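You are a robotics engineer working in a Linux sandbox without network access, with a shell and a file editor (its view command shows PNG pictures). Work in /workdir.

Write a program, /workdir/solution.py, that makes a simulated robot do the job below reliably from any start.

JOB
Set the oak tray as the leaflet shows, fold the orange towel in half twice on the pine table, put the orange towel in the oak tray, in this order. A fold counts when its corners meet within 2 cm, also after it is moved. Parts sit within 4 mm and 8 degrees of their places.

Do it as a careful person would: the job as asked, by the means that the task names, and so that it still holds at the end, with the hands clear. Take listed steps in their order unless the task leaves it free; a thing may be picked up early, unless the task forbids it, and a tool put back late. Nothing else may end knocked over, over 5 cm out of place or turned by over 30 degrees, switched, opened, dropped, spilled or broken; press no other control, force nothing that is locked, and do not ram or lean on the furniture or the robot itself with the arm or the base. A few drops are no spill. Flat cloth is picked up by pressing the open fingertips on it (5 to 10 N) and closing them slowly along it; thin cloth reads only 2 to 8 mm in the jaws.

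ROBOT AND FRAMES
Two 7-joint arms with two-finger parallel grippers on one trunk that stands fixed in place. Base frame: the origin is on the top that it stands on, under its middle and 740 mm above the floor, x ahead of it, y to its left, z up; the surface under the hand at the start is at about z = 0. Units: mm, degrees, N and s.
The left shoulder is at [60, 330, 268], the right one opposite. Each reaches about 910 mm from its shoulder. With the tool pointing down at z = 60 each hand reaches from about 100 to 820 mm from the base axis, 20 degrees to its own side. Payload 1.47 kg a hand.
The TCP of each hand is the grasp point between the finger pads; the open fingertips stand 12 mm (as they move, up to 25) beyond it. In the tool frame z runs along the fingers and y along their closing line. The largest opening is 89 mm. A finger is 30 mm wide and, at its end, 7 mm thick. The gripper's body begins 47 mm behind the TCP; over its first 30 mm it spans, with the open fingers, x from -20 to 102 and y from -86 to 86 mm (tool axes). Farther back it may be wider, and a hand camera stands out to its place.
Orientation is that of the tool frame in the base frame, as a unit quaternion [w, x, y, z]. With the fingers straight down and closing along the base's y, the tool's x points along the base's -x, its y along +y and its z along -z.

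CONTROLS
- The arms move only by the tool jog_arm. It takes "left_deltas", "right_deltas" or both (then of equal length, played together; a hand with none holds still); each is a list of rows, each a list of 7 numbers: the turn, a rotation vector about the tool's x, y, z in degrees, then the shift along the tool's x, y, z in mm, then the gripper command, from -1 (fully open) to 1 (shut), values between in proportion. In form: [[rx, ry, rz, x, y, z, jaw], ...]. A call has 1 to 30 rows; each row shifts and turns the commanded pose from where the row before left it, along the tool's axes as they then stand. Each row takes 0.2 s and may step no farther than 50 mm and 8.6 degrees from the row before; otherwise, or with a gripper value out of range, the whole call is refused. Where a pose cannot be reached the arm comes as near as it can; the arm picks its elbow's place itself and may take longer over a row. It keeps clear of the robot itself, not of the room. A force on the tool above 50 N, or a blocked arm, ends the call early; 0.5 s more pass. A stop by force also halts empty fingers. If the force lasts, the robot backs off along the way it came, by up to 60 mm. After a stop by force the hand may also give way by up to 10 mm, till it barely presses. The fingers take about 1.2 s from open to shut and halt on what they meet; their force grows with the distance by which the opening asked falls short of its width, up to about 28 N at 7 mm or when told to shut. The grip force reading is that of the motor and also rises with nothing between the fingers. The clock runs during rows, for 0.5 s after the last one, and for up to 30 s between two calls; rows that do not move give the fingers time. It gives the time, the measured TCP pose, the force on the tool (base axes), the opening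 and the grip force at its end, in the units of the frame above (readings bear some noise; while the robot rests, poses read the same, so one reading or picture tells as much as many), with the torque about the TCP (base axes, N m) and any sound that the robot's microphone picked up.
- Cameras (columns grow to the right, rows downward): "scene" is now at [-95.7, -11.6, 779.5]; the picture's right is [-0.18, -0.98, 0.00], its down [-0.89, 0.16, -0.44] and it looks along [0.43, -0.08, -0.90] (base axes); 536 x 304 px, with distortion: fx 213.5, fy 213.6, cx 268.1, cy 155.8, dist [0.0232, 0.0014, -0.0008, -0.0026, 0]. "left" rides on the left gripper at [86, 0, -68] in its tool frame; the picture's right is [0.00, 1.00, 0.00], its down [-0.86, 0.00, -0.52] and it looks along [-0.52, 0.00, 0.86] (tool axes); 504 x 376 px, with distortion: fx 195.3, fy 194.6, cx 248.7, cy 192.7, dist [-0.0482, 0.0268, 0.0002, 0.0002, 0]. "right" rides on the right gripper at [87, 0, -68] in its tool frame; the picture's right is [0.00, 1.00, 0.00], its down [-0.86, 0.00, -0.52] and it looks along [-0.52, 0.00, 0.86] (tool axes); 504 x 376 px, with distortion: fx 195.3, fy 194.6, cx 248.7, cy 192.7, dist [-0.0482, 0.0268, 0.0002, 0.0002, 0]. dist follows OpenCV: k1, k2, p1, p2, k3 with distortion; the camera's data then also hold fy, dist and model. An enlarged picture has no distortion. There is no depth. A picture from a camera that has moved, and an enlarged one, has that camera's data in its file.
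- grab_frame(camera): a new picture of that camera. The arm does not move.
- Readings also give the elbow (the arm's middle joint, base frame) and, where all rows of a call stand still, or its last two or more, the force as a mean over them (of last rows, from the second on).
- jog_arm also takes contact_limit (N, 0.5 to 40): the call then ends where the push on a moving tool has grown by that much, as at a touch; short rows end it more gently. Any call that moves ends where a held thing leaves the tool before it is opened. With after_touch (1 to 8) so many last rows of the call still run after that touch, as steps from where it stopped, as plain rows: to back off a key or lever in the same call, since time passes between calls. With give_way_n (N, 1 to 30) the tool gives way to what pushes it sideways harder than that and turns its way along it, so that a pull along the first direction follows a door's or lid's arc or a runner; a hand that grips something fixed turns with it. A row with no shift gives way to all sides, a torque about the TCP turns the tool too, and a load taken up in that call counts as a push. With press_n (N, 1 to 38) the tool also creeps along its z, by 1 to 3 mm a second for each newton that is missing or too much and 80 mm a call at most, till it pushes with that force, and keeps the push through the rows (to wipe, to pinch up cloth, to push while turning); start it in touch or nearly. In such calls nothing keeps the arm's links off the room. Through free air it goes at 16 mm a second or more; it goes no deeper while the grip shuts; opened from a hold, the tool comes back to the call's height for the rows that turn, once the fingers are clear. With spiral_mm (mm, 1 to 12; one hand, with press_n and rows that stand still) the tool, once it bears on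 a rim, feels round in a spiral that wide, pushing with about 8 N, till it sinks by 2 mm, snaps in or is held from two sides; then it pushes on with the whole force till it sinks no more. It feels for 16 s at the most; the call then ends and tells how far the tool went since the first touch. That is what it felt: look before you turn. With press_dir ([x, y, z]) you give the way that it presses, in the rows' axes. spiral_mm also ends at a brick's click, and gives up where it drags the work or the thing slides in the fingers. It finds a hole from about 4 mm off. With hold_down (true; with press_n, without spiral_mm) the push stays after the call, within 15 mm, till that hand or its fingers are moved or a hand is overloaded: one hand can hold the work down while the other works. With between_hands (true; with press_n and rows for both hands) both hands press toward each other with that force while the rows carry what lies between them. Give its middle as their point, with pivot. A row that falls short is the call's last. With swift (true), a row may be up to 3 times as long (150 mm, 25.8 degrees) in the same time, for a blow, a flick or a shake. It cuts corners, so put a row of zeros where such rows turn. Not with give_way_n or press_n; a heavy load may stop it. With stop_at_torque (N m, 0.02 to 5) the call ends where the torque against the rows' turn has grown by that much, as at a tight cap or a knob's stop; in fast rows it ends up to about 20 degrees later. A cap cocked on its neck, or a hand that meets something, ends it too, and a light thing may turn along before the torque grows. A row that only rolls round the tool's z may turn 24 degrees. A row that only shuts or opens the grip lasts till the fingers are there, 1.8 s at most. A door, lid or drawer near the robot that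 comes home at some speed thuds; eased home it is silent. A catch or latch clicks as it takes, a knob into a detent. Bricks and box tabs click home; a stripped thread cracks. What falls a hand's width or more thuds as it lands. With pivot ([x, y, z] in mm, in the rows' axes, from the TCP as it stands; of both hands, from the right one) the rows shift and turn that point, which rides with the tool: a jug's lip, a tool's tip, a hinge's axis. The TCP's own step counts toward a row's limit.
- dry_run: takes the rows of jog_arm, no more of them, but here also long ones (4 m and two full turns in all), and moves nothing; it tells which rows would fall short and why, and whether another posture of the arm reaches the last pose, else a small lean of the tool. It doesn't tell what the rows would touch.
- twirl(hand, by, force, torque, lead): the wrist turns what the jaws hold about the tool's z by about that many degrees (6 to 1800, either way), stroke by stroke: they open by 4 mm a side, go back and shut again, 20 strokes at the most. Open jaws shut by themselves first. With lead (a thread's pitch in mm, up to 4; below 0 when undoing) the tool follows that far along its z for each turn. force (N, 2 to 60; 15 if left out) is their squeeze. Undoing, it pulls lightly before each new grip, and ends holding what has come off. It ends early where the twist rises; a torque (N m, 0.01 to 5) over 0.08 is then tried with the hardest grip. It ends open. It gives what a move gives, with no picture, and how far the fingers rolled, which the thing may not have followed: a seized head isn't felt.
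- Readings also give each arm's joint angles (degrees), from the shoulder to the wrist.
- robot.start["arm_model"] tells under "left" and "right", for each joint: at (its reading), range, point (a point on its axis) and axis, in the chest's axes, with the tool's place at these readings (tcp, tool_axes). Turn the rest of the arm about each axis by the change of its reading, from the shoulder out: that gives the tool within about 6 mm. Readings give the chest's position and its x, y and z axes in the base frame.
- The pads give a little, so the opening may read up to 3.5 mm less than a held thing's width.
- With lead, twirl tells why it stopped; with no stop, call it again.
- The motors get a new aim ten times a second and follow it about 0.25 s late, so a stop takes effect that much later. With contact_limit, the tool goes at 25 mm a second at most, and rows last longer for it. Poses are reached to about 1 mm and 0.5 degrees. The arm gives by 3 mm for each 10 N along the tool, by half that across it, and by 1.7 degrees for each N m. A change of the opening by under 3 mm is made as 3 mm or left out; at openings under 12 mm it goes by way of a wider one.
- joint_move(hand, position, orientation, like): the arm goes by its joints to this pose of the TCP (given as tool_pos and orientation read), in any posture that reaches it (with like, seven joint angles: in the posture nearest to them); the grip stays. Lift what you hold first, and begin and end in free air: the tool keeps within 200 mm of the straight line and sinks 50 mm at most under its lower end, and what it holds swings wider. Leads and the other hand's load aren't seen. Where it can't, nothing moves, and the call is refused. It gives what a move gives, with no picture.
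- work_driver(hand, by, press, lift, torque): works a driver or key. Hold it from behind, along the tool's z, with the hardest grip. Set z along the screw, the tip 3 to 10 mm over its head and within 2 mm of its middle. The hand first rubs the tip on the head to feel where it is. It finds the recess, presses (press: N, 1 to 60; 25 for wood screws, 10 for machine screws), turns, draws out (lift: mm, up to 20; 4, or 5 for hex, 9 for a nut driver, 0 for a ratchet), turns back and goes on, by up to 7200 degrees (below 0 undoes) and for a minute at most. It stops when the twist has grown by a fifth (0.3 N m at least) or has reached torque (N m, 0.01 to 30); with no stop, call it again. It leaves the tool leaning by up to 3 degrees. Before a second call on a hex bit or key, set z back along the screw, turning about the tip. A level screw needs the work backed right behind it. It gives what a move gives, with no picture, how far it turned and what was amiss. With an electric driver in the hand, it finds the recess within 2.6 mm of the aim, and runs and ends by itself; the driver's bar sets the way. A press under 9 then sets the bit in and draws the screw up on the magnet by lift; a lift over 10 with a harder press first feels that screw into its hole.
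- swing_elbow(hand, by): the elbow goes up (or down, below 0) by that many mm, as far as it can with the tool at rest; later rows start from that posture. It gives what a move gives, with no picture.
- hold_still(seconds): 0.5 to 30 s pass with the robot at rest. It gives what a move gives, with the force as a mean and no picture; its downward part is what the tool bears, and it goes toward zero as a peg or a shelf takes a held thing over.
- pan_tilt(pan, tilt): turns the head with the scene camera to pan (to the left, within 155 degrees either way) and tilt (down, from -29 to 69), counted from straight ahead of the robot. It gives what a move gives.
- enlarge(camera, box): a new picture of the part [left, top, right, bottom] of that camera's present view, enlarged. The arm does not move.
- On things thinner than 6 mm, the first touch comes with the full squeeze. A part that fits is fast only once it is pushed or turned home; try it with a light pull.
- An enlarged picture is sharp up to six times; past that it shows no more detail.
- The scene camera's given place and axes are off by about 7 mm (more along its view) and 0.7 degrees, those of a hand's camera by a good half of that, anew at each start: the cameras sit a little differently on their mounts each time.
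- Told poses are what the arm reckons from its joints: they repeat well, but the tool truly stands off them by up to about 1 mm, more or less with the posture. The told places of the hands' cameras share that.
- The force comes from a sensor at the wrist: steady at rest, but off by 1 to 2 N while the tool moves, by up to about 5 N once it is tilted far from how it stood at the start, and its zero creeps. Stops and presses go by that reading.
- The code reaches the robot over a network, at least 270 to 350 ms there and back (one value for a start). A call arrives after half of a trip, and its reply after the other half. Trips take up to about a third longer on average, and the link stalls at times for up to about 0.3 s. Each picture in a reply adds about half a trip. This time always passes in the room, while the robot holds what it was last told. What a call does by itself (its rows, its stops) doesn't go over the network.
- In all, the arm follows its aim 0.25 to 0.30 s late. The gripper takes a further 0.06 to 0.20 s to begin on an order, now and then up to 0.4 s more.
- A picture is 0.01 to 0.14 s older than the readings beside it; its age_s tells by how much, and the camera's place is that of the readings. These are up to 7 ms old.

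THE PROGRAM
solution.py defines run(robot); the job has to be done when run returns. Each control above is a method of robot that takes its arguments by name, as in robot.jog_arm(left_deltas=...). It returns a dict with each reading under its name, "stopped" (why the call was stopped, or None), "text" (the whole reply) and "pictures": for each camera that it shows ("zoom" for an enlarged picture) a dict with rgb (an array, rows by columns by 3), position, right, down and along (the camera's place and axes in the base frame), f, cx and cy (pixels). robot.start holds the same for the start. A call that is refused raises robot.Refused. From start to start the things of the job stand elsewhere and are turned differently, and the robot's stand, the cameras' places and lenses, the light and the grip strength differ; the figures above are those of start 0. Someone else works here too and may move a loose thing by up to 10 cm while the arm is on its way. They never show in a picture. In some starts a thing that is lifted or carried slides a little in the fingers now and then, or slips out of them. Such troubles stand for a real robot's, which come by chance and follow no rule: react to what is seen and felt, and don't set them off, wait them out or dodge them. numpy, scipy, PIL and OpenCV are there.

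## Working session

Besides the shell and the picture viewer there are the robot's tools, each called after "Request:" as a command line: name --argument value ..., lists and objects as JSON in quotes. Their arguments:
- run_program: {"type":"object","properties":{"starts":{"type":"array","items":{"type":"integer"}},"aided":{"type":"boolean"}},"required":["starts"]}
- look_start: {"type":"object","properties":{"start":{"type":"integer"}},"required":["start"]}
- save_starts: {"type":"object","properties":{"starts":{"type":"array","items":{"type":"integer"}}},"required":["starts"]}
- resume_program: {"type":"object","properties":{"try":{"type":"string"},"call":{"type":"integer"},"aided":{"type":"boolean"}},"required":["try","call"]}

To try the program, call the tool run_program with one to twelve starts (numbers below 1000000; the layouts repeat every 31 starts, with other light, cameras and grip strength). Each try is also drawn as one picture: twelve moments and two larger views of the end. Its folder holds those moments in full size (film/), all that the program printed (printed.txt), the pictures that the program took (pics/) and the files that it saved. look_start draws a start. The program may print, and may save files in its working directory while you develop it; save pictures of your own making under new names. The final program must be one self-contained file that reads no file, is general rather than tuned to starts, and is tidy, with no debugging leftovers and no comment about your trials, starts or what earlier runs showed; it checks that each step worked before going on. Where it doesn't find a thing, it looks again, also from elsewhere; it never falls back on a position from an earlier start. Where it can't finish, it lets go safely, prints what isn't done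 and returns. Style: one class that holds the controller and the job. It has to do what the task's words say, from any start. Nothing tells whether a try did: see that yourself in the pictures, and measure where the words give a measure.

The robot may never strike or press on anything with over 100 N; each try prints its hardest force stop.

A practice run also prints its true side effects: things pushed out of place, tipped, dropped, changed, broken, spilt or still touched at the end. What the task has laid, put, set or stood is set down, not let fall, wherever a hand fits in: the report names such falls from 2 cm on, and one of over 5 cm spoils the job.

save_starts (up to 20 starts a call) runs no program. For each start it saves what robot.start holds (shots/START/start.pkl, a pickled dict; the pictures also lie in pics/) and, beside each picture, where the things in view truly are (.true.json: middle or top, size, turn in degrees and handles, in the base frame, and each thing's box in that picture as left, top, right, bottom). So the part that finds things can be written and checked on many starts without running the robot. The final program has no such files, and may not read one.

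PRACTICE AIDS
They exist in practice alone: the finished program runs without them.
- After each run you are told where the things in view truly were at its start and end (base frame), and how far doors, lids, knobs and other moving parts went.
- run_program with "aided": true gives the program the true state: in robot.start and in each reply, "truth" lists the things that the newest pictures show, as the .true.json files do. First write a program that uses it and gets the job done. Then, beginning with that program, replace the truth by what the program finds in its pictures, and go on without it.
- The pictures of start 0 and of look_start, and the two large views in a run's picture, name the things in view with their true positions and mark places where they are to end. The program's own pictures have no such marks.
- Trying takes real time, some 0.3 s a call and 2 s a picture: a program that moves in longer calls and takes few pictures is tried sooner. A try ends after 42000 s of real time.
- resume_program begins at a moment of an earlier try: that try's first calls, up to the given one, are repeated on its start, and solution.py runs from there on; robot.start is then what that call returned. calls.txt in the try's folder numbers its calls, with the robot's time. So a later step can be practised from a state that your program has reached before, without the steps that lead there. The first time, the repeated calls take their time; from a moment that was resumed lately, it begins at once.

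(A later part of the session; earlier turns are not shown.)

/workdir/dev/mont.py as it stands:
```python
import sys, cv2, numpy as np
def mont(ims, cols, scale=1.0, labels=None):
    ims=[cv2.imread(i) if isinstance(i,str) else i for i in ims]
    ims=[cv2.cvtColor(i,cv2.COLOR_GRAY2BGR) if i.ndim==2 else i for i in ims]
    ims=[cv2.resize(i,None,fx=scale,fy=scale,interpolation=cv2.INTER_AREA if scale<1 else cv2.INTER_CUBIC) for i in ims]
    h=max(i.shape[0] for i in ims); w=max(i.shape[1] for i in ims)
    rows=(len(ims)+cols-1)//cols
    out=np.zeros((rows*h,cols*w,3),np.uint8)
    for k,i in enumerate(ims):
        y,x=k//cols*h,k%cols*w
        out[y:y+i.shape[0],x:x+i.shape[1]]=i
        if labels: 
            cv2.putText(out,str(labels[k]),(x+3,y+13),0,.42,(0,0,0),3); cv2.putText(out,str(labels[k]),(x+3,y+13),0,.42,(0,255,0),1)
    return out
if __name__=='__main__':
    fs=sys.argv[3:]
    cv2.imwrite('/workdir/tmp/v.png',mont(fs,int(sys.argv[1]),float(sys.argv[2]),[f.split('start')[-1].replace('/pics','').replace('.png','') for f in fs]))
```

View /workdir/tmp/v.png

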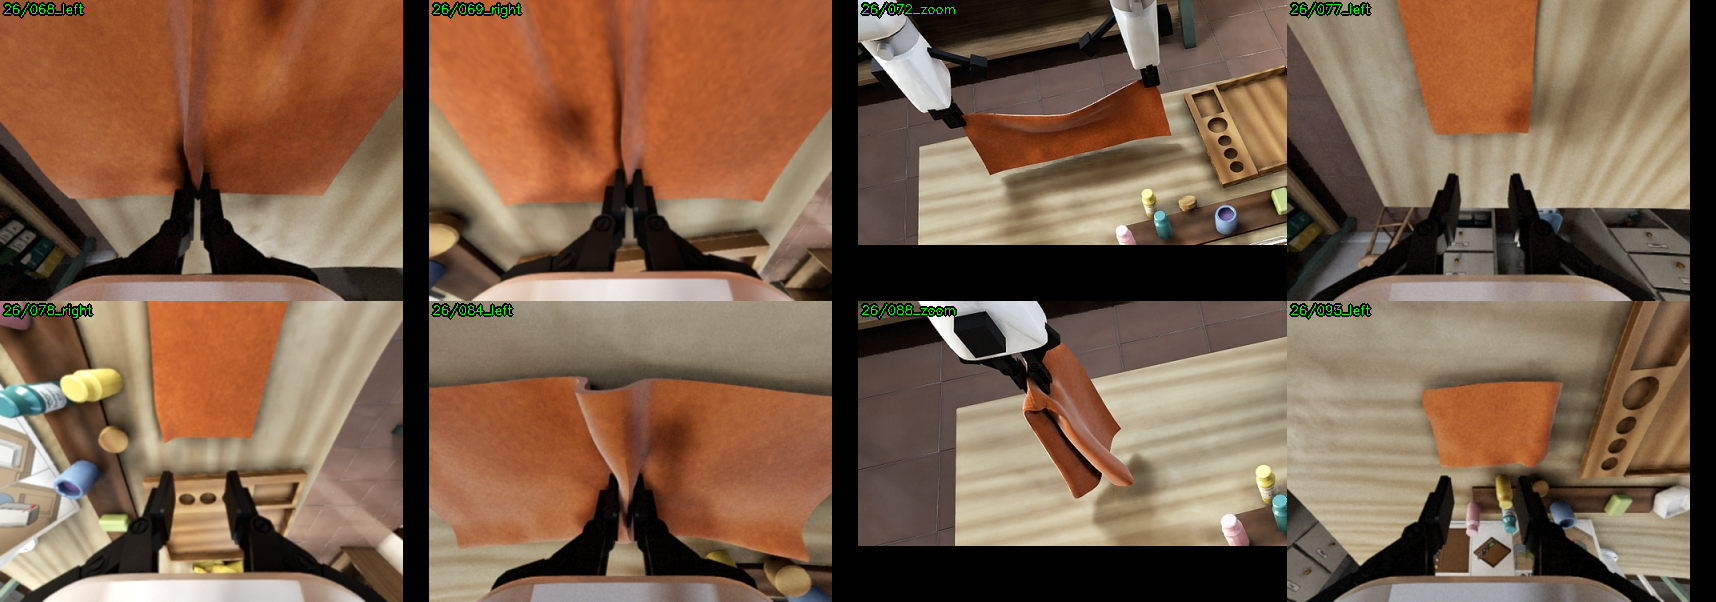

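```bash
cd /workdir && ls . dev tmp runs && cat dev/base.py
```

```text
.:
dev
pics
runs
shots
solution.py
start0
tmp

dev:
base.py
data.py
e1.py
e2.py
e3.py
mont.py
show.sh
var.sh

runs:
003_start0
004_start0
004_start1
004_start1029
004_start22
005_start0
006_start2
006_start26
006_start29
006_start3
007_start25
008_start18
008_start25
008_start4
009_start15
009_start25
009_start4
010_start18
010_start26
010_start4
011_start26
012_start26
013_start17
013_start25
013_start4
014_start13
014_start25
014_start4
015_start13
016_start13
017_start13
018_start25
018_start3
018_start4
019_start25
020_start26
021_start13
022_start4
023_start4
024_start13
025_start26

tmp:
X.pkl
a.png
b.png
c.py
cal.py
emu.py
m.py
m0.png
m1.png
m2.png
r.py
r2.py
v.png
import numpy as np, cv2, pickle, os, time, json
from scipy.spatial.transform import Rotation

SHOULDER = {"left": np.array([60.0, 330.0]), "right": np.array([60.0, -330.0])}
SIDE = {"left": -1, "right": 1}
FULL_OPEN = 88.8
UP = np.array([0.0, 0.0, 1.0])

def rot(vector): return Rotation.from_rotvec(vector, degrees=True).as_matrix()
def rotvec(matrix): return Rotation.from_matrix(matrix).as_rotvec(degrees=True)
def unit(v): return np.asarray(v, float) / max(np.linalg.norm(v), 1e-9)
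def bearing(v): return float(np.degrees(np.arctan2(v[1], v[0])))
def toward(angle): return np.array([np.cos(np.radians(angle)), np.sin(np.radians(angle)), 0.0])
def wrap(angle, period=360): return (angle + period / 2) % period - period / 2
def at(p, z): return np.array([p[0], p[1], z], float)
def attitude(heading, lean=0.0, lean_to=0.0):
    return rot(np.cross(toward(lean_to), UP) * lean) @ rot(UP * heading) @ np.diag([1.0, -1.0, -1.0])
def split(axes):
    swing = unit(np.cross(-UP, axes[:, 2])) * np.degrees(np.arccos(np.clip(-axes[2, 2], -1, 1)))
    return bearing(rot(-swing) @ axes[:, 0]), swing
def tip_length(width): return float(np.interp(width, [0, 10, 20, 30, 40, 50, 70, 88.8], [24.3, 25, 25.1, 24.8, 24.1, 22.7, 18.6, 12.1]))

def spot(q, R, z=None): return at(q, (q[2] if z is None else z) + 10 * abs(R[2, 0]) + 4 * abs(R[2, 1])) - 25 * R[:, 2], R

def project(pic, P):
    P = np.asarray(P, float) - pic['position']
    x, y, z = P @ pic['right'], P @ pic['down'], P @ pic['along']
    x, y = x / z, y / z
    k1, k2, p1, p2, k3 = pic.get('dist', np.zeros(5))
    r2 = x * x + y * y; g = 1 + k1 * r2 + k2 * r2 * r2 + k3 * r2 ** 3
    xd = x * g + 2 * p1 * x * y + p2 * (r2 + 2 * x * x); yd = y * g + p1 * (r2 + 2 * y * y) + 2 * p2 * x * y
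    return np.stack([pic['f'] * xd + pic['cx'], pic.get('fy', pic['f']) * yd + pic['cy']], -1)

ARM_MODEL = {'left': {'at': [38.44, -18.16, -15.39, 126.96, -5.04, 70.72, -154.59], 'range': [[-175.0, 175.0], [-116.0, 118.0], [-175.0, 175.0], [-3.0, 181.0], [-175.0, 175.0], [-95.0, 178.0], [-175.0, 175.0]], 'point': [[60.0, 330.0, 0.0], [60.0, 330.0, 0.0], [-11.5, 386.8, 278.4], [34.8, 367.8, 294.2], [352.6, 224.1, 253.6], [352.6, 224.1, 253.6], [421.2, 191.5, 156.6]], 'axis': [[0.0, 0.0, -1.0], [0.6216, 0.7833, 0.0], [0.2442, -0.1938, -0.9502], [0.4018, 0.912, -0.0827], [-0.8521, 0.4054, 0.3312], [0.4297, 0.903, 0.0002], [0.0009, -0.0006, 1.0]], 'slides': [False, False, False, False, False, False, False], 'tcp': [421.0, 191.6, 6.8], 'tool_axes': [[-1.0, 0.0006, 0.0009], [0.0006, 1.0, 0.0006], [-0.0009, 0.0006, -1.0]]}, 'right': {'at': [84.07, -38.37, -58.77, 126.32, -32.75, 78.16, -140.57], 'range': [[-175.0, 175.0], [-116.0, 118.0], [-175.0, 175.0], [-3.0, 181.0], [-175.0, 175.0], [-95.0, 178.0], [-175.0, 175.0]], 'point': [[60.0, -330.0, 0.0], [60.0, -330.0, 0.0], [41.2, -510.9, 229.8], [88.1, -494.3, 246.7], [384.3, -305.9, 240.1], [384.3, -305.9, 240.1], [443.1, -257.7, 143.1]], 'axis': [[0.0, 0.0, 1.0], [-0.9946, 0.1034, 0.0], [-0.0642, -0.6174, 0.7841], [-0.4464, 0.7204, 0.5307], [0.7571, 0.6202, -0.2051], [-0.6335, 0.7738, 0.0015], [-0.001, 0.0012, -1.0]], 'slides': [False, False, False, False, False, False, False], 'tcp': [442.9, -257.5, -6.7], 'tool_axes': [[-1.0, 0.0022, 0.001], [0.0022, 1.0, 0.0012], [-0.001, 0.0012, -1.0]]}}

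class Arm:
    def __init__(s, model, h):
        s.at, s.range, s.point, s.axis, s.tcp = (np.array(model[k], float) for k in ('at', 'range', 'point', 'axis', 'tcp'))
        s.range[3, 0] = 25
        s.axes = np.array(model['tool_axes']).T; s.h = h
    def forward(s, Q):
        R, t, points, axes = np.eye(3)[None].repeat(len(Q), 0), 268 * UP, [], []
        for point, axis, turn in zip(s.point, s.axis, (Q - s.at).T):
            points.append(R @ point + t); axes.append(R @ axis)
            R = R @ rot(turn[:, None] * axis); t = points[-1] - R @ point
        return R @ s.tcp + t, R @ s.axes, np.stack(points, 1), np.stack(axes, 1)
    def settle(s, Q, pose, rounds, first=0):
        Q = Q.copy()
        for _ in range(rounds):
            p, R, points, axes = s.forward(Q)
            miss = np.c_[pose[0] - p, rotvec(pose[1] @ R.transpose(0, 2, 1))]
            Jt = np.concatenate([np.radians(np.cross(axes, p[:, None] - points)), axes], 2)[:, first:]
            step = (Jt @ np.linalg.solve(Jt.transpose(0, 2, 1) @ Jt + 1e-3 * np.eye(6), miss[..., None]))[..., 0]
            Q[:, first:] += step / np.maximum(1, np.abs(step).max(1, keepdims=True) / 25)
        return Q, np.abs(miss).max(1)
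    def postures(s, pose):
        reach = bearing(np.asarray(pose[0])[:2] - SHOULDER[s.h]); az = SIDE[s.h] * reach
        roll = SIDE[s.h] * wrap(reach - split(pose[1])[0])
        seeds = np.array([[j1, j2, wrap(az - j1) * .8, 100, j5, 50, roll - j5] for j1 in range(10, 171, 10) for j2 in (-40, 40) for j5 in (-80, 0, 80)], float)
        Q, miss = s.settle(seeds, pose, 16, first=1)
        Q = wrap(Q[miss < .5])
        return Q[np.unique(np.round(Q / 4), axis=0, return_index=True)[1]]
    def room(s, Q, leaflet):
        p, R, points, axes = s.forward(Q)
        joints = np.minimum(Q - s.range[:, 0], s.range[:, 1] - Q).min(1)
        along, inward = SIDE[s.h] * axes[:, 2], SIDE[s.h] * axes[:, 1]
        edge = leaflet - points[0, 0]
        a, v, w = along @ edge.T, inward @ edge.T, np.cross(along, inward) @ edge.T
        upper = np.sqrt((a - a.clip(0, 290)) ** 2 + (v - v.clip(0, 85)) ** 2 + w ** 2).min(1) - 62
        links = np.stack([points[:, 3], (points[:, 3] + points[:, 5]) / 2, points[:, 5], points[:, 6] - 97 * R[:, :, 2]], 1)
        hand = p[:, None] + np.array([[0, 0, -20], [0, 0, -110], [60, 0, -70], [0, 40, -60], [0, -40, -60]]) @ R.transpose(0, 2, 1)
        gap = lambda x: np.linalg.norm(x[:, :, None] - leaflet, axis=3).min((1, 2))
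        return np.min([joints, upper, gap(links) - 75, gap(hand) - 50, links[..., 2].min(1) - 150], 0)
    def rehearse(s, Q, poses, leaflet):
        room = np.full(len(Q), 99.0)
        for pose in poses:
            Q, miss = s.settle(Q, pose, 3)
            room = np.minimum(room, np.where(miss > 1, -miss - 20, s.room(Q, leaflet)))
        return room

def sheet(c, facing):
    return np.array([at(c, z) + (94 - z * 145 / 265) * toward(facing) + y * toward(facing + 90) for z, n in ((265, 22), (200, 8), (130, 8), (60, 8), (0, 8)) for y in np.linspace(-210, 210, n)])

class Base:
    def __init__(s, robot):
        s.robot = robot; s.last = robot.start
        s.opening = {h: robot.start[h + '_width'] if robot.start[h + '_gripper_force'] < 5 else 0 for h in SIDE}
        s.t0 = time.time(); s.arm = {h: Arm(ARM_MODEL[h], h) for h in SIDE}
        L = s.truth('leaflet')
        if not L: s.frame('scene'); L = s.truth('leaflet') or {'centre': [168, 20], 'yaw': 90}
        s.leaflet = sheet(L['centre'], L['yaw'] - 90)
    def call(s, name, **kw):
        r = getattr(s.robot, name)(**kw)
        if 'left_tool_pos' in r: s.last = r
        with open('log.jsonl', 'a') as f:
            f.write(json.dumps({'call': name, 'real': round(time.time() - s.t0, 1), **{k: v for k, v in r.items() if k not in ('pictures', 'text')}}, default=lambda a: a.tolist()) + '\n')
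        extra = [l for l in r['text'].split('\n') if not l.startswith(('time_s', 'left_', 'right_', 'chest', 'head pan', 'taken', 'hardest', 'stops so')) and 'joints allow' not in l and 'times; it' not in l]
        if extra: s.say('TEXT', name, extra)
        return r
    def say(s, *a):
        with open('say.txt', 'a') as f: print(' '.join(map(str, (s.last['time_s'], *a))).replace(', ', ',').replace('.0,', ',').replace('.0]', ']').replace(' None', ''), file=f)
    def truth(s, name):
        return ([t for t in s.last.get('truth', []) if t['name'].endswith(name) and 'top' not in t] or [None])[0]
    def pose(s, h):
        return np.array(s.last[h + '_tool_pos'], float), Rotation.from_quat(s.last[h + '_orientation'], scalar_first=True).as_matrix()
    def state(s, h, pose, roll=0.0):
        heading, swing = split(pose[1])
        middle = bearing(np.asarray(pose[0])[:2] - SHOULDER[h]) - SIDE[h] * roll
        return np.r_[pose[0], middle + wrap(heading - middle), swing]
    def tracks(s, starts, paths, step=45, turn=8):
        tracks = {h: [starts[h]] for h in paths}
        for goals in zip(*paths.values()):
            ends = {h: s.state(h, g) for h, g in zip(paths, goals)}
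            gaps = [ends[h] - tracks[h][-1] for h in paths]
            n = int(max(max(np.linalg.norm(g[:3]) / step, (abs(g[3]) + np.linalg.norm(g[4:])) / turn) for g in gaps)) + 1
            for h in paths: tracks[h] += list(np.linspace(tracks[h][-1], ends[h], n + 1)[1:])
        return {h: [(t[:3], rot(t[4:]) @ attitude(t[3])) for t in track] for h, track in tracks.items()}
    def here(s, h): return s.state(h, s.pose(h), s.last[h + '_joint angles'][6])
    def ready(s, h, path):
        arm, now = s.arm[h], np.array([s.last[h + '_joint angles']], float)
        direct = arm.rehearse(now, s.tracks({h: s.here(h)}, {h: path}, 50, 12)[h][1:], s.leaflet)[0]
        if direct < 8:
            Q = arm.postures(path[0])
            room = arm.rehearse(Q, s.tracks({h: s.state(h, path[0])}, {h: path[1:]}, 50, 12)[h], s.leaflet)
            start = s.pose(h)[0]
            for share in np.linspace(.1, .9, 7):
                between = now + share * (Q - now); p = arm.forward(between)[0]
                off = np.linalg.norm(p - start - share * (path[0][0] - start), axis=1)
                room = np.min([room, arm.room(between, s.leaflet) + 4, 190 - off, p[:, 2] - min(start[2], path[0][0][2]) + 40], 0)
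            best = np.argmax(np.minimum(room, 16) - np.abs(Q - now).max(1) / 40)
            s.say('ready', h, 'direct', round(direct), 'best', round(room[best]), np.round(Q[best]).tolist())
            if room[best] > direct + 3:
                s.call('joint_move', hand=h, position=[float(x) for x in path[0][0]], orientation=Rotation.from_matrix(path[0][1]).as_quat(scalar_first=True).tolist(), like=Q[best].tolist())
                s.say('   got', s.last[h + '_joint angles'], s.last['stopped'])
                return
        s.follow({h: path[:1]})
    def follow(s, paths, step=45, turn=8, **kw):
        rows = {}
        for h, poses in s.tracks({h: s.here(h) for h in paths}, paths, step, turn).items():
            rows[h + '_deltas'] = [np.r_[rotvec(R.T @ S), R.T @ (q - p), 1 - 2 * min(s.opening[h] / FULL_OPEN, 1)].tolist() for (p, R), (q, S) in zip(poses, poses[1:])]
        for i in range(0, len(poses) - 1, 30):
            if s.call('jog_arm', **{k: r[i:i + 30] for k, r in rows.items()}, **kw)['stopped']: break
        for h in paths: s.say('move', h[0], s.last[h + '_tool_pos'], 'err', round(np.linalg.norm(s.pose(h)[0] - paths[h][-1][0])), [int(x) for x in s.last[h + '_joint angles']], 'room', int(s.arm[h].room(np.array([s.last[h + '_joint angles']]), s.leaflet)[0]), s.last[h + '_force'], s.last[h + '_width'], s.last['stopped'] and s.last['stopped'][:90])
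        return s.last['stopped']
    def move(s, h, p, R=None, **kw):
        return s.follow({h: [(p, s.pose(h)[1] if R is None else R)]}, **kw)
    def grip(s, widths, n=1, **kw):
        rows = {}
        for h, w in widths.items():
            rows[h + '_deltas'] = [[0] * 6 + [float(1 - 2 * min(x / FULL_OPEN, 1))] for x in np.linspace(s.opening[h], w, n + 1)[1:]]
            s.opening[h] = w
        s.call('jog_arm', **rows, **kw)
        for h, w in [*widths.items()] * 2:
            if w == 0 and s.last[h + '_gripper_force'] < 13:
                s.say('grip weak 0 ', s.last[h + '_width'], s.last[h + '_gripper_force']); s.call('jog_arm', **{h + '_deltas': [[0] * 6 + [1 - 2 * (s.last[h + '_width'] + 6) / FULL_OPEN], [0] * 6 + [1]]})
        for h in widths: s.say('grip', h, widths[h], s.last[h + '_width'], s.last[h + '_gripper_force'], s.last[h + '_tool_pos'], s.last[h + '_force'], s.last['stopped'])
    def frame(s, h): return s.call('grab_frame', camera=h)['pictures'][h]
    def zoom(s, h, P, half, pic):
        q = project(pic, [np.array(P) + half * (a * pic['right'] + b * pic['down']) for a in (-1, 1) for b in (-1, 1)])
        H, W = pic['rgb'].shape[:2]
        q = np.clip(q, 0, [W - 1, H - 1])
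        return s.call('enlarge', camera=h, box=[*map(int, q.min(0)), *map(int, q.max(0))])['pictures']['zoom']

    def T(s, tag=''):
        t = s.truth('towel')
        if not t: s.frame('scene'); t = s.truth('towel')
        k = np.array(t['own_corners'])
        s.say('TOWEL', tag, k.astype(int).tolist(), t['lies_open'], 'top', t['top_z'], 'd', [int(np.linalg.norm(k[i] - k[j])) for i, j in ((0,1),(1,2),(2,3),(3,0),(0,2),(1,3))]); return t
```

```bash
cd /workdir && cat dev/e1.py && echo ------------- && cat dev/e2.py && echo ------------- && cat dev/show.sh dev/data.py tmp/cal.py
```

```text
def run(robot):
    s = Base(robot)
    def corners(tag=''): return np.array(s.T(tag)['own_corners'])
    def pinch(h, i, a=None, d=4, w=34, then=[], flip=0):
        k = corners()
        if a is None: a = bearing(unit(k[i - 1] - k[i]) + unit(k[(i + 1) % 4] - k[i]))
        for d, w in ((d, w), (0, 40), (20, 60)):
            p, R = spot(corners()[i] + d * toward(a), attitude(a + flip), 1.5)
            s.opening[h] = w
            s.ready(h, [(p + 90 * UP, R), (p, R), (p + 90 * UP, R)] + then); s.frame(h)
            s.move(h, p, R, step=30)
            s.grip({h: 0})
            if s.last[h + '_width'] > 1: return (p + 90 * UP, R)
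        raise SystemExit
    s.frame('scene')
    tray = s.truth('oak tray'); y0 = tray['centre'][1] + 140 + 60
    Rr = attitude(80, 30, 25); Rl = attitude(-90, 15, -10); Rh = attitude(-130, 35, -20); side = attitude(80, 75, 80)
    both = lambda y1, Rl, Rr, *xz: {'left': [spot([x, y1, z], Rl) for x, z in xz], 'right': [spot([x, y0, z], Rr) for x, z in xz]}
    diag = both(y0 + 465, Rl, Rr, (560, 280), (680, 245), (660, 215), (430, 25))
    lay = ((480, 340), (400, 290), (440, 255), (700, 12)); Rd = attitude(45, 20, -10)
    fold = ((480, 340), (400, 290), (440, 255), (600, 115), (560, 105)); Vl, Vr = attitude(-45), attitude(45, 10, 45)
    s.follow({'left': [([480, 300, 330], attitude(-110))], 'right': [([480, -260, 330], attitude(110))]})
    t = s.T(); k = np.array(t['own_corners']); high = np.array([535, y0 + 110, 610])
    up = pinch('left', 1, bearing(np.array(t['centre']) - k[1]), d=6, w=50, then=[(high, Rh)] + diag['left'])
    s.follow({'left': [(up[0] + 120 * UP, up[1]), (high, Rh)]}, step=40)
    c = np.array([520, y0 + 20, 160])
    s.ready('right', [(c - 130 * side[:, 2], side), (c, side)] + diag['right'] + both(0, Rd, Rr, *lay)['right'])
    k = corners('hang'); s.frame('right')
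    turn = np.clip(wrap(-100 - bearing(k[3] - k[1])), -55, 70)
    s.move('left', high, attitude(-130 + turn, 35, -20)); s.call('hold_still', seconds=1); k = corners('turned'); s.frame('right'); s.frame('scene')
    g = k[3] + 4 * UP - 14 * side[:, 2]
    s.follow({'right': [(g - 70 * side[:, 2], side), (g, side)]}, step=25); s.frame('right'); s.grip({'right': 0})
    if s.last['right_width'] < 1: return
    s.follow({h: diag[h][:1] for h in SIDE}, step=35); s.T('diag')
    s.follow({h: diag[h][1:] for h in SIDE}, step=25); s.T('diag laid')
    s.move('left', s.pose('left')[0] - 15 * UP); s.grip({'left': 30})
    s.follow({'left': [spot([440, y0 + 480, 120], Rl), ([580, y0 + 260, 250], attitude(0))]}); s.frame('left')
    def spread(ups, Rl, Rr, way):
        first = both(y0 + 360, Rl, Rr, way[0])
        s.follow({h: [ups.get(h, first[h][0])] + first[h] for h in SIDE}, step=35)
        s.move('left', *spot([480, y0 + 420, 340], Rl), contact_limit=1.5); s.T('edge')
        y1 = (s.pose('left')[0] + 25 * Rl[:, 2])[1] - 7
        s.follow(both(y1, Rl, Rr, *way), step=25); s.T('laid'); s.frame('scene')
        return y1
    def leave():
        s.grip({'right': 25, 'left': 25})
        s.follow({h: [(s.pose(h)[0] + [0, -SIDE[h] * 12, 20], s.pose(h)[1]), (s.pose(h)[0] + [0, 0, 130], s.pose(h)[1])] for h in SIDE})
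    k = corners(); a = bearing(unit(k[1] - k[2]) + unit(k[3] - k[2]))
    y1 = spread({'left': pinch('left', 2, a, then=both(y0 + 390, Rd, Rr, *lay)['left'], flip=180), 'right': spot([450, y0, 100], Rr)}, Rd, Rr, lay)
    leave(); s.T('rough'); s.move('left', [590, y0 + 200, 300], attitude(0)); s.frame('left')
    y1 = spread({h: pinch(h, i, then=both(y1, Vl, Vr, *fold, (440, 5))[h]) for h, i in (('left', 1), ('right', 0))}, Vl, Vr, fold)
    k = corners('top'); s.frame('left'); s.frame('right')
    s.follow({h: [spot(k[i] + [dx + 3, SIDE[h] * 3, 0], R, z) for dx, z in ((50, 65), (10, 22), (0, 7))] for h, i, R in (('left', 2, Vl), ('right', 3, Vr))}, step=20); s.T('over')
    leave(); s.T('fold1'); s.frame('left'); s.frame('right')
    h = 'left'
    s.move('right', [500, y0 - 220, 200], attitude(60, 20, 25))
    k = corners(); A, B = at((k[1] + k[2]) / 2, 0), at((k[0] + k[3]) / 2, 0)
    u = unit(B - A); v = np.cross(UP, u); R = attitude(bearing(v)); q = A + 14 * u + 60 * v
    s.opening[h] = 60
    s.ready(h, [spot(q, R, 90), spot(q, R, 3), spot(q + 150 * u, R, 160), spot(q + 370 * u, R, 20)])
    s.move(h, *spot(q, R, 1.5), step=30)
    s.grip({h: 0}); k = corners('pinched'); s.frame('left')
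    e = at((k[0] + k[3]) / 2, 0) + 60 * v - 72 * u
    path = [spot(q + f * (e - q), R, z) for f, z in ((.04, 50), (.22, 115), (.5, 140), (.75, 105), (.93, 55), (1, 22))]
    s.follow({h: path}, step=25); s.T('over2')
    s.grip({h: 25}); s.T('open')
    s.follow({h: [(path[-1][0] + 40 * u + 20 * UP, R), (path[-1][0] + 120 * UP, R), (at(e - 30 * u + 40 * v, 170), R)]}); s.T('fold2'); s.frame('left')
-------------
def run(robot):
    s = Base(robot)
    def corners(tag=''): return np.array(s.T(tag)['own_corners'])
    def view(p, r): s.zoom('scene', p, r, s.frame('scene'))
    k = corners('start'); s.frame('scene'); tray = s.truth('oak tray'); y0 = tray['centre'][1] + 200
    M = {'right': at((k[0] + k[3]) / 2, 0), 'left': at((k[1] + k[2]) / 2, 0)}; v = unit(M['left'] - M['right']); span = np.linalg.norm(M['left'] - M['right']) - 24
    for h in SIDE:
        R = attitude(bearing(SIDE[h] * v)); q = M[h] + 12 * SIDE[h] * v
        s.opening[h] = 60
        s.ready(h, [spot(q, R, 90), spot(q, R, 0), spot(q, R, 170)])
        s.move(h, *spot(q, R, -1), step=30)
    s.grip({'left': 0, 'right': 0}); s.T('pinched'); s.frame('left'); s.frame('right')
    both = lambda *xz: {h: [spot([x, y0 + 20 + (h == 'left') * (span + 4), z], attitude(90 * SIDE[h])) for x, z in xz] for h in SIDE}
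    s.follow(both((600, 165)), step=20); s.T('lifted'); view([600, y0 + 200, 80], 250)
    s.follow(both((630, 140), (590, 115), (520, 50), (490, 15), (470, 6)), step=20); s.T('laid')
    s.grip({'left': 40, 'right': 40}); s.T('open')
    s.follow({h: [(s.pose(h)[0] + [0, -SIDE[h] * 15, 15], s.pose(h)[1]), (s.pose(h)[0] + [50, 0, 120], s.pose(h)[1])] for h in SIDE}); k = corners('fold1'); s.frame('left'); s.frame('right')
    s.move('right', [500, y0 - 220, 200], attitude(60, 20, 25))
    h = 'left'; A, B = at((k[1] + k[2]) / 2, 0), at((k[0] + k[3]) / 2, 0)
    u = unit(B - A); v = np.cross(UP, u); R = attitude(bearing(v)); q = (A + B) / 2 - 66 * v
    s.opening[h] = 75
    s.ready(h, [spot(q, R, 90), spot(q, R, 3), spot(q, R, 220), spot(q + 200 * u, R, 20)])
    s.move(h, *spot(q, R, -3), step=30)
    s.grip({h: 0}); k = corners('pinched'); s.frame('left')
    R = attitude(0)
    s.follow({h: [spot(q, R, 220), spot([520, y0 + 330, 215], R)]}, step=25); s.T('lifted'); view([520, y0 + 330, 110], 170)
    s.follow({h: [spot([520, y0 + y, z], R) for y, z in ((310, 195), (250, 160), (100, 50), (60, 18), (30, 10))]}, step=20); s.T('laid')
    s.grip({h: 50}); s.T('open')
    s.follow({h: [spot([520, y0 + 25, 60], R), spot([540, y0 + 120, 170], R)]}); s.T('fold2'); s.frame('left')
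-------------
#!/bin/bash
# show.sh RUN NLAST COLS SCALE
for d in /workdir/runs/$1_start*; do echo $d; grep -E "${5:-TOWEL [a-z]|TEXT|ready|grip|got}" $d/say.txt | cut -c1-170; done
python3 /workdir/dev/mont.py $3 $4 $(for d in /workdir/runs/$1_start*; do ls $d/pics/*.png | grep -v "${6:-scene}" | tail -$2; done)
import sys, glob, json, os
sys.path.insert(0,'/workdir/dev')
import numpy as np, cv2
from mont import mont
def load(f):
    d=json.load(open(f[:-4]+'.json'))
    d={k:(np.array(v,float) if isinstance(v,list) else v) for k,v in d.items()}
    d['rgb']=np.ascontiguousarray(cv2.imread(f)[:,:,::-1]); d['file']=f
    return d
def pics(run,cam='*'): return [load(f) for f in sorted(glob.glob(f'{run}/pics/*_{cam}.png'))]
def log(run): return [json.loads(l) for l in open(run+'/log.jsonl')]
def start_truth(n):
    T={}
    for c in ('scene','left','right'):
        for t in json.load(open(f'/workdir/shots/{n%31}/pics/000_{c}.true.json'))['things']:
            T[t['name']+('T' if 'top' in t else '')]=t
    return T
import sys; sys.path.insert(0,'dev')
from data import *
from base import *
from scipy.optimize import least_squares
import itertools
def local(pic,px):
    K=np.array([[pic['f'],0,pic['cx']],[0,pic.get('fy',pic['f']),pic['cy']],[0,0,1]])
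    u=cv2.undistortPoints(np.float64(px).reshape(-1,1,2),K,pic.get('dist',np.zeros(5)))[:,0]
    u=np.c_[u,np.ones(len(u))]; return u/np.linalg.norm(u,axis=1)[:,None]
def axes(p): return np.c_[p['right'],p['down'],p['along']]
def calib(P):
    sift=cv2.SIFT_create(1500,contrastThreshold=0.015,enable_precise_upscale=True)
    F=[]
    for p in P:
        g=cv2.cvtColor(p['rgb'],cv2.COLOR_RGB2GRAY); m=np.full(g.shape,255,np.uint8); m[325:]=0; m[225:,:175]=0; m[225:,310:]=0
        k,d=sift.detectAndCompute(g,m); F.append((local(p,[x.pt for x in k]),d))
    M=[]
    for i,j in itertools.combinations(range(len(P)),2):
        if np.linalg.norm(P[i]['position']-P[j]['position'])<40: continue
        ms=[a for a,b in cv2.BFMatcher().knnMatch(F[i][1],F[j][1],k=2) if a.distance<.8*b.distance]
        if ms: M.append((P[i],P[j],F[i][0][[m.queryIdx for m in ms]],F[j][0][[m.trainIdx for m in ms]]))
    def res(x):
        out=[]
        for p,q,a,b in M:
            a=a@(axes(p)@rot(x[3:])).T; b=b@(axes(q)@rot(x[3:])).T
            t=unit(p['position']+axes(p)@x[:3]-q['position']-axes(q)@x[:3])
            ta,tb=np.cross(t,a),np.cross(t,b)
            out.append((ta*b).sum(1)/np.sqrt((ta**2).sum(1)+(tb**2).sum(1))*195)
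        return np.concatenate(out)
    x=np.zeros(6)
    for gate,sc in ((10,2),(3,.5),(1.2,.3)):
        ok=abs(res(x))<gate
        r=least_squares(lambda x:np.r_[res(x)[ok],x[:3]/4*.3,x[3:]/.4*.3],x,loss='cauchy',f_scale=sc); x=r.x
    sd=np.sqrt(np.diag(np.linalg.inv(r.jac.T@r.jac)))*.3
    return x,ok.sum(),np.median(abs(res(x)[ok])),sd
def fix(p,x):
    p=dict(p); A=axes(p); p['position']=p['position']+A@x[:3]; A=A@rot(x[3:]); p['right'],p['down'],p['along']=A.T; return p
if __name__=='__main__':
    np.set_printoptions(precision=2,suppress=True)
    for n in (2,3,26,29):
        for c in ('left','right'):
            P=pics(f'runs/006_start{n}',c)
            print(n,c,*calib(P))
            if c=='right': print('   ',*calib(P[:6])); print('   ',*calib(P[5:]))
```

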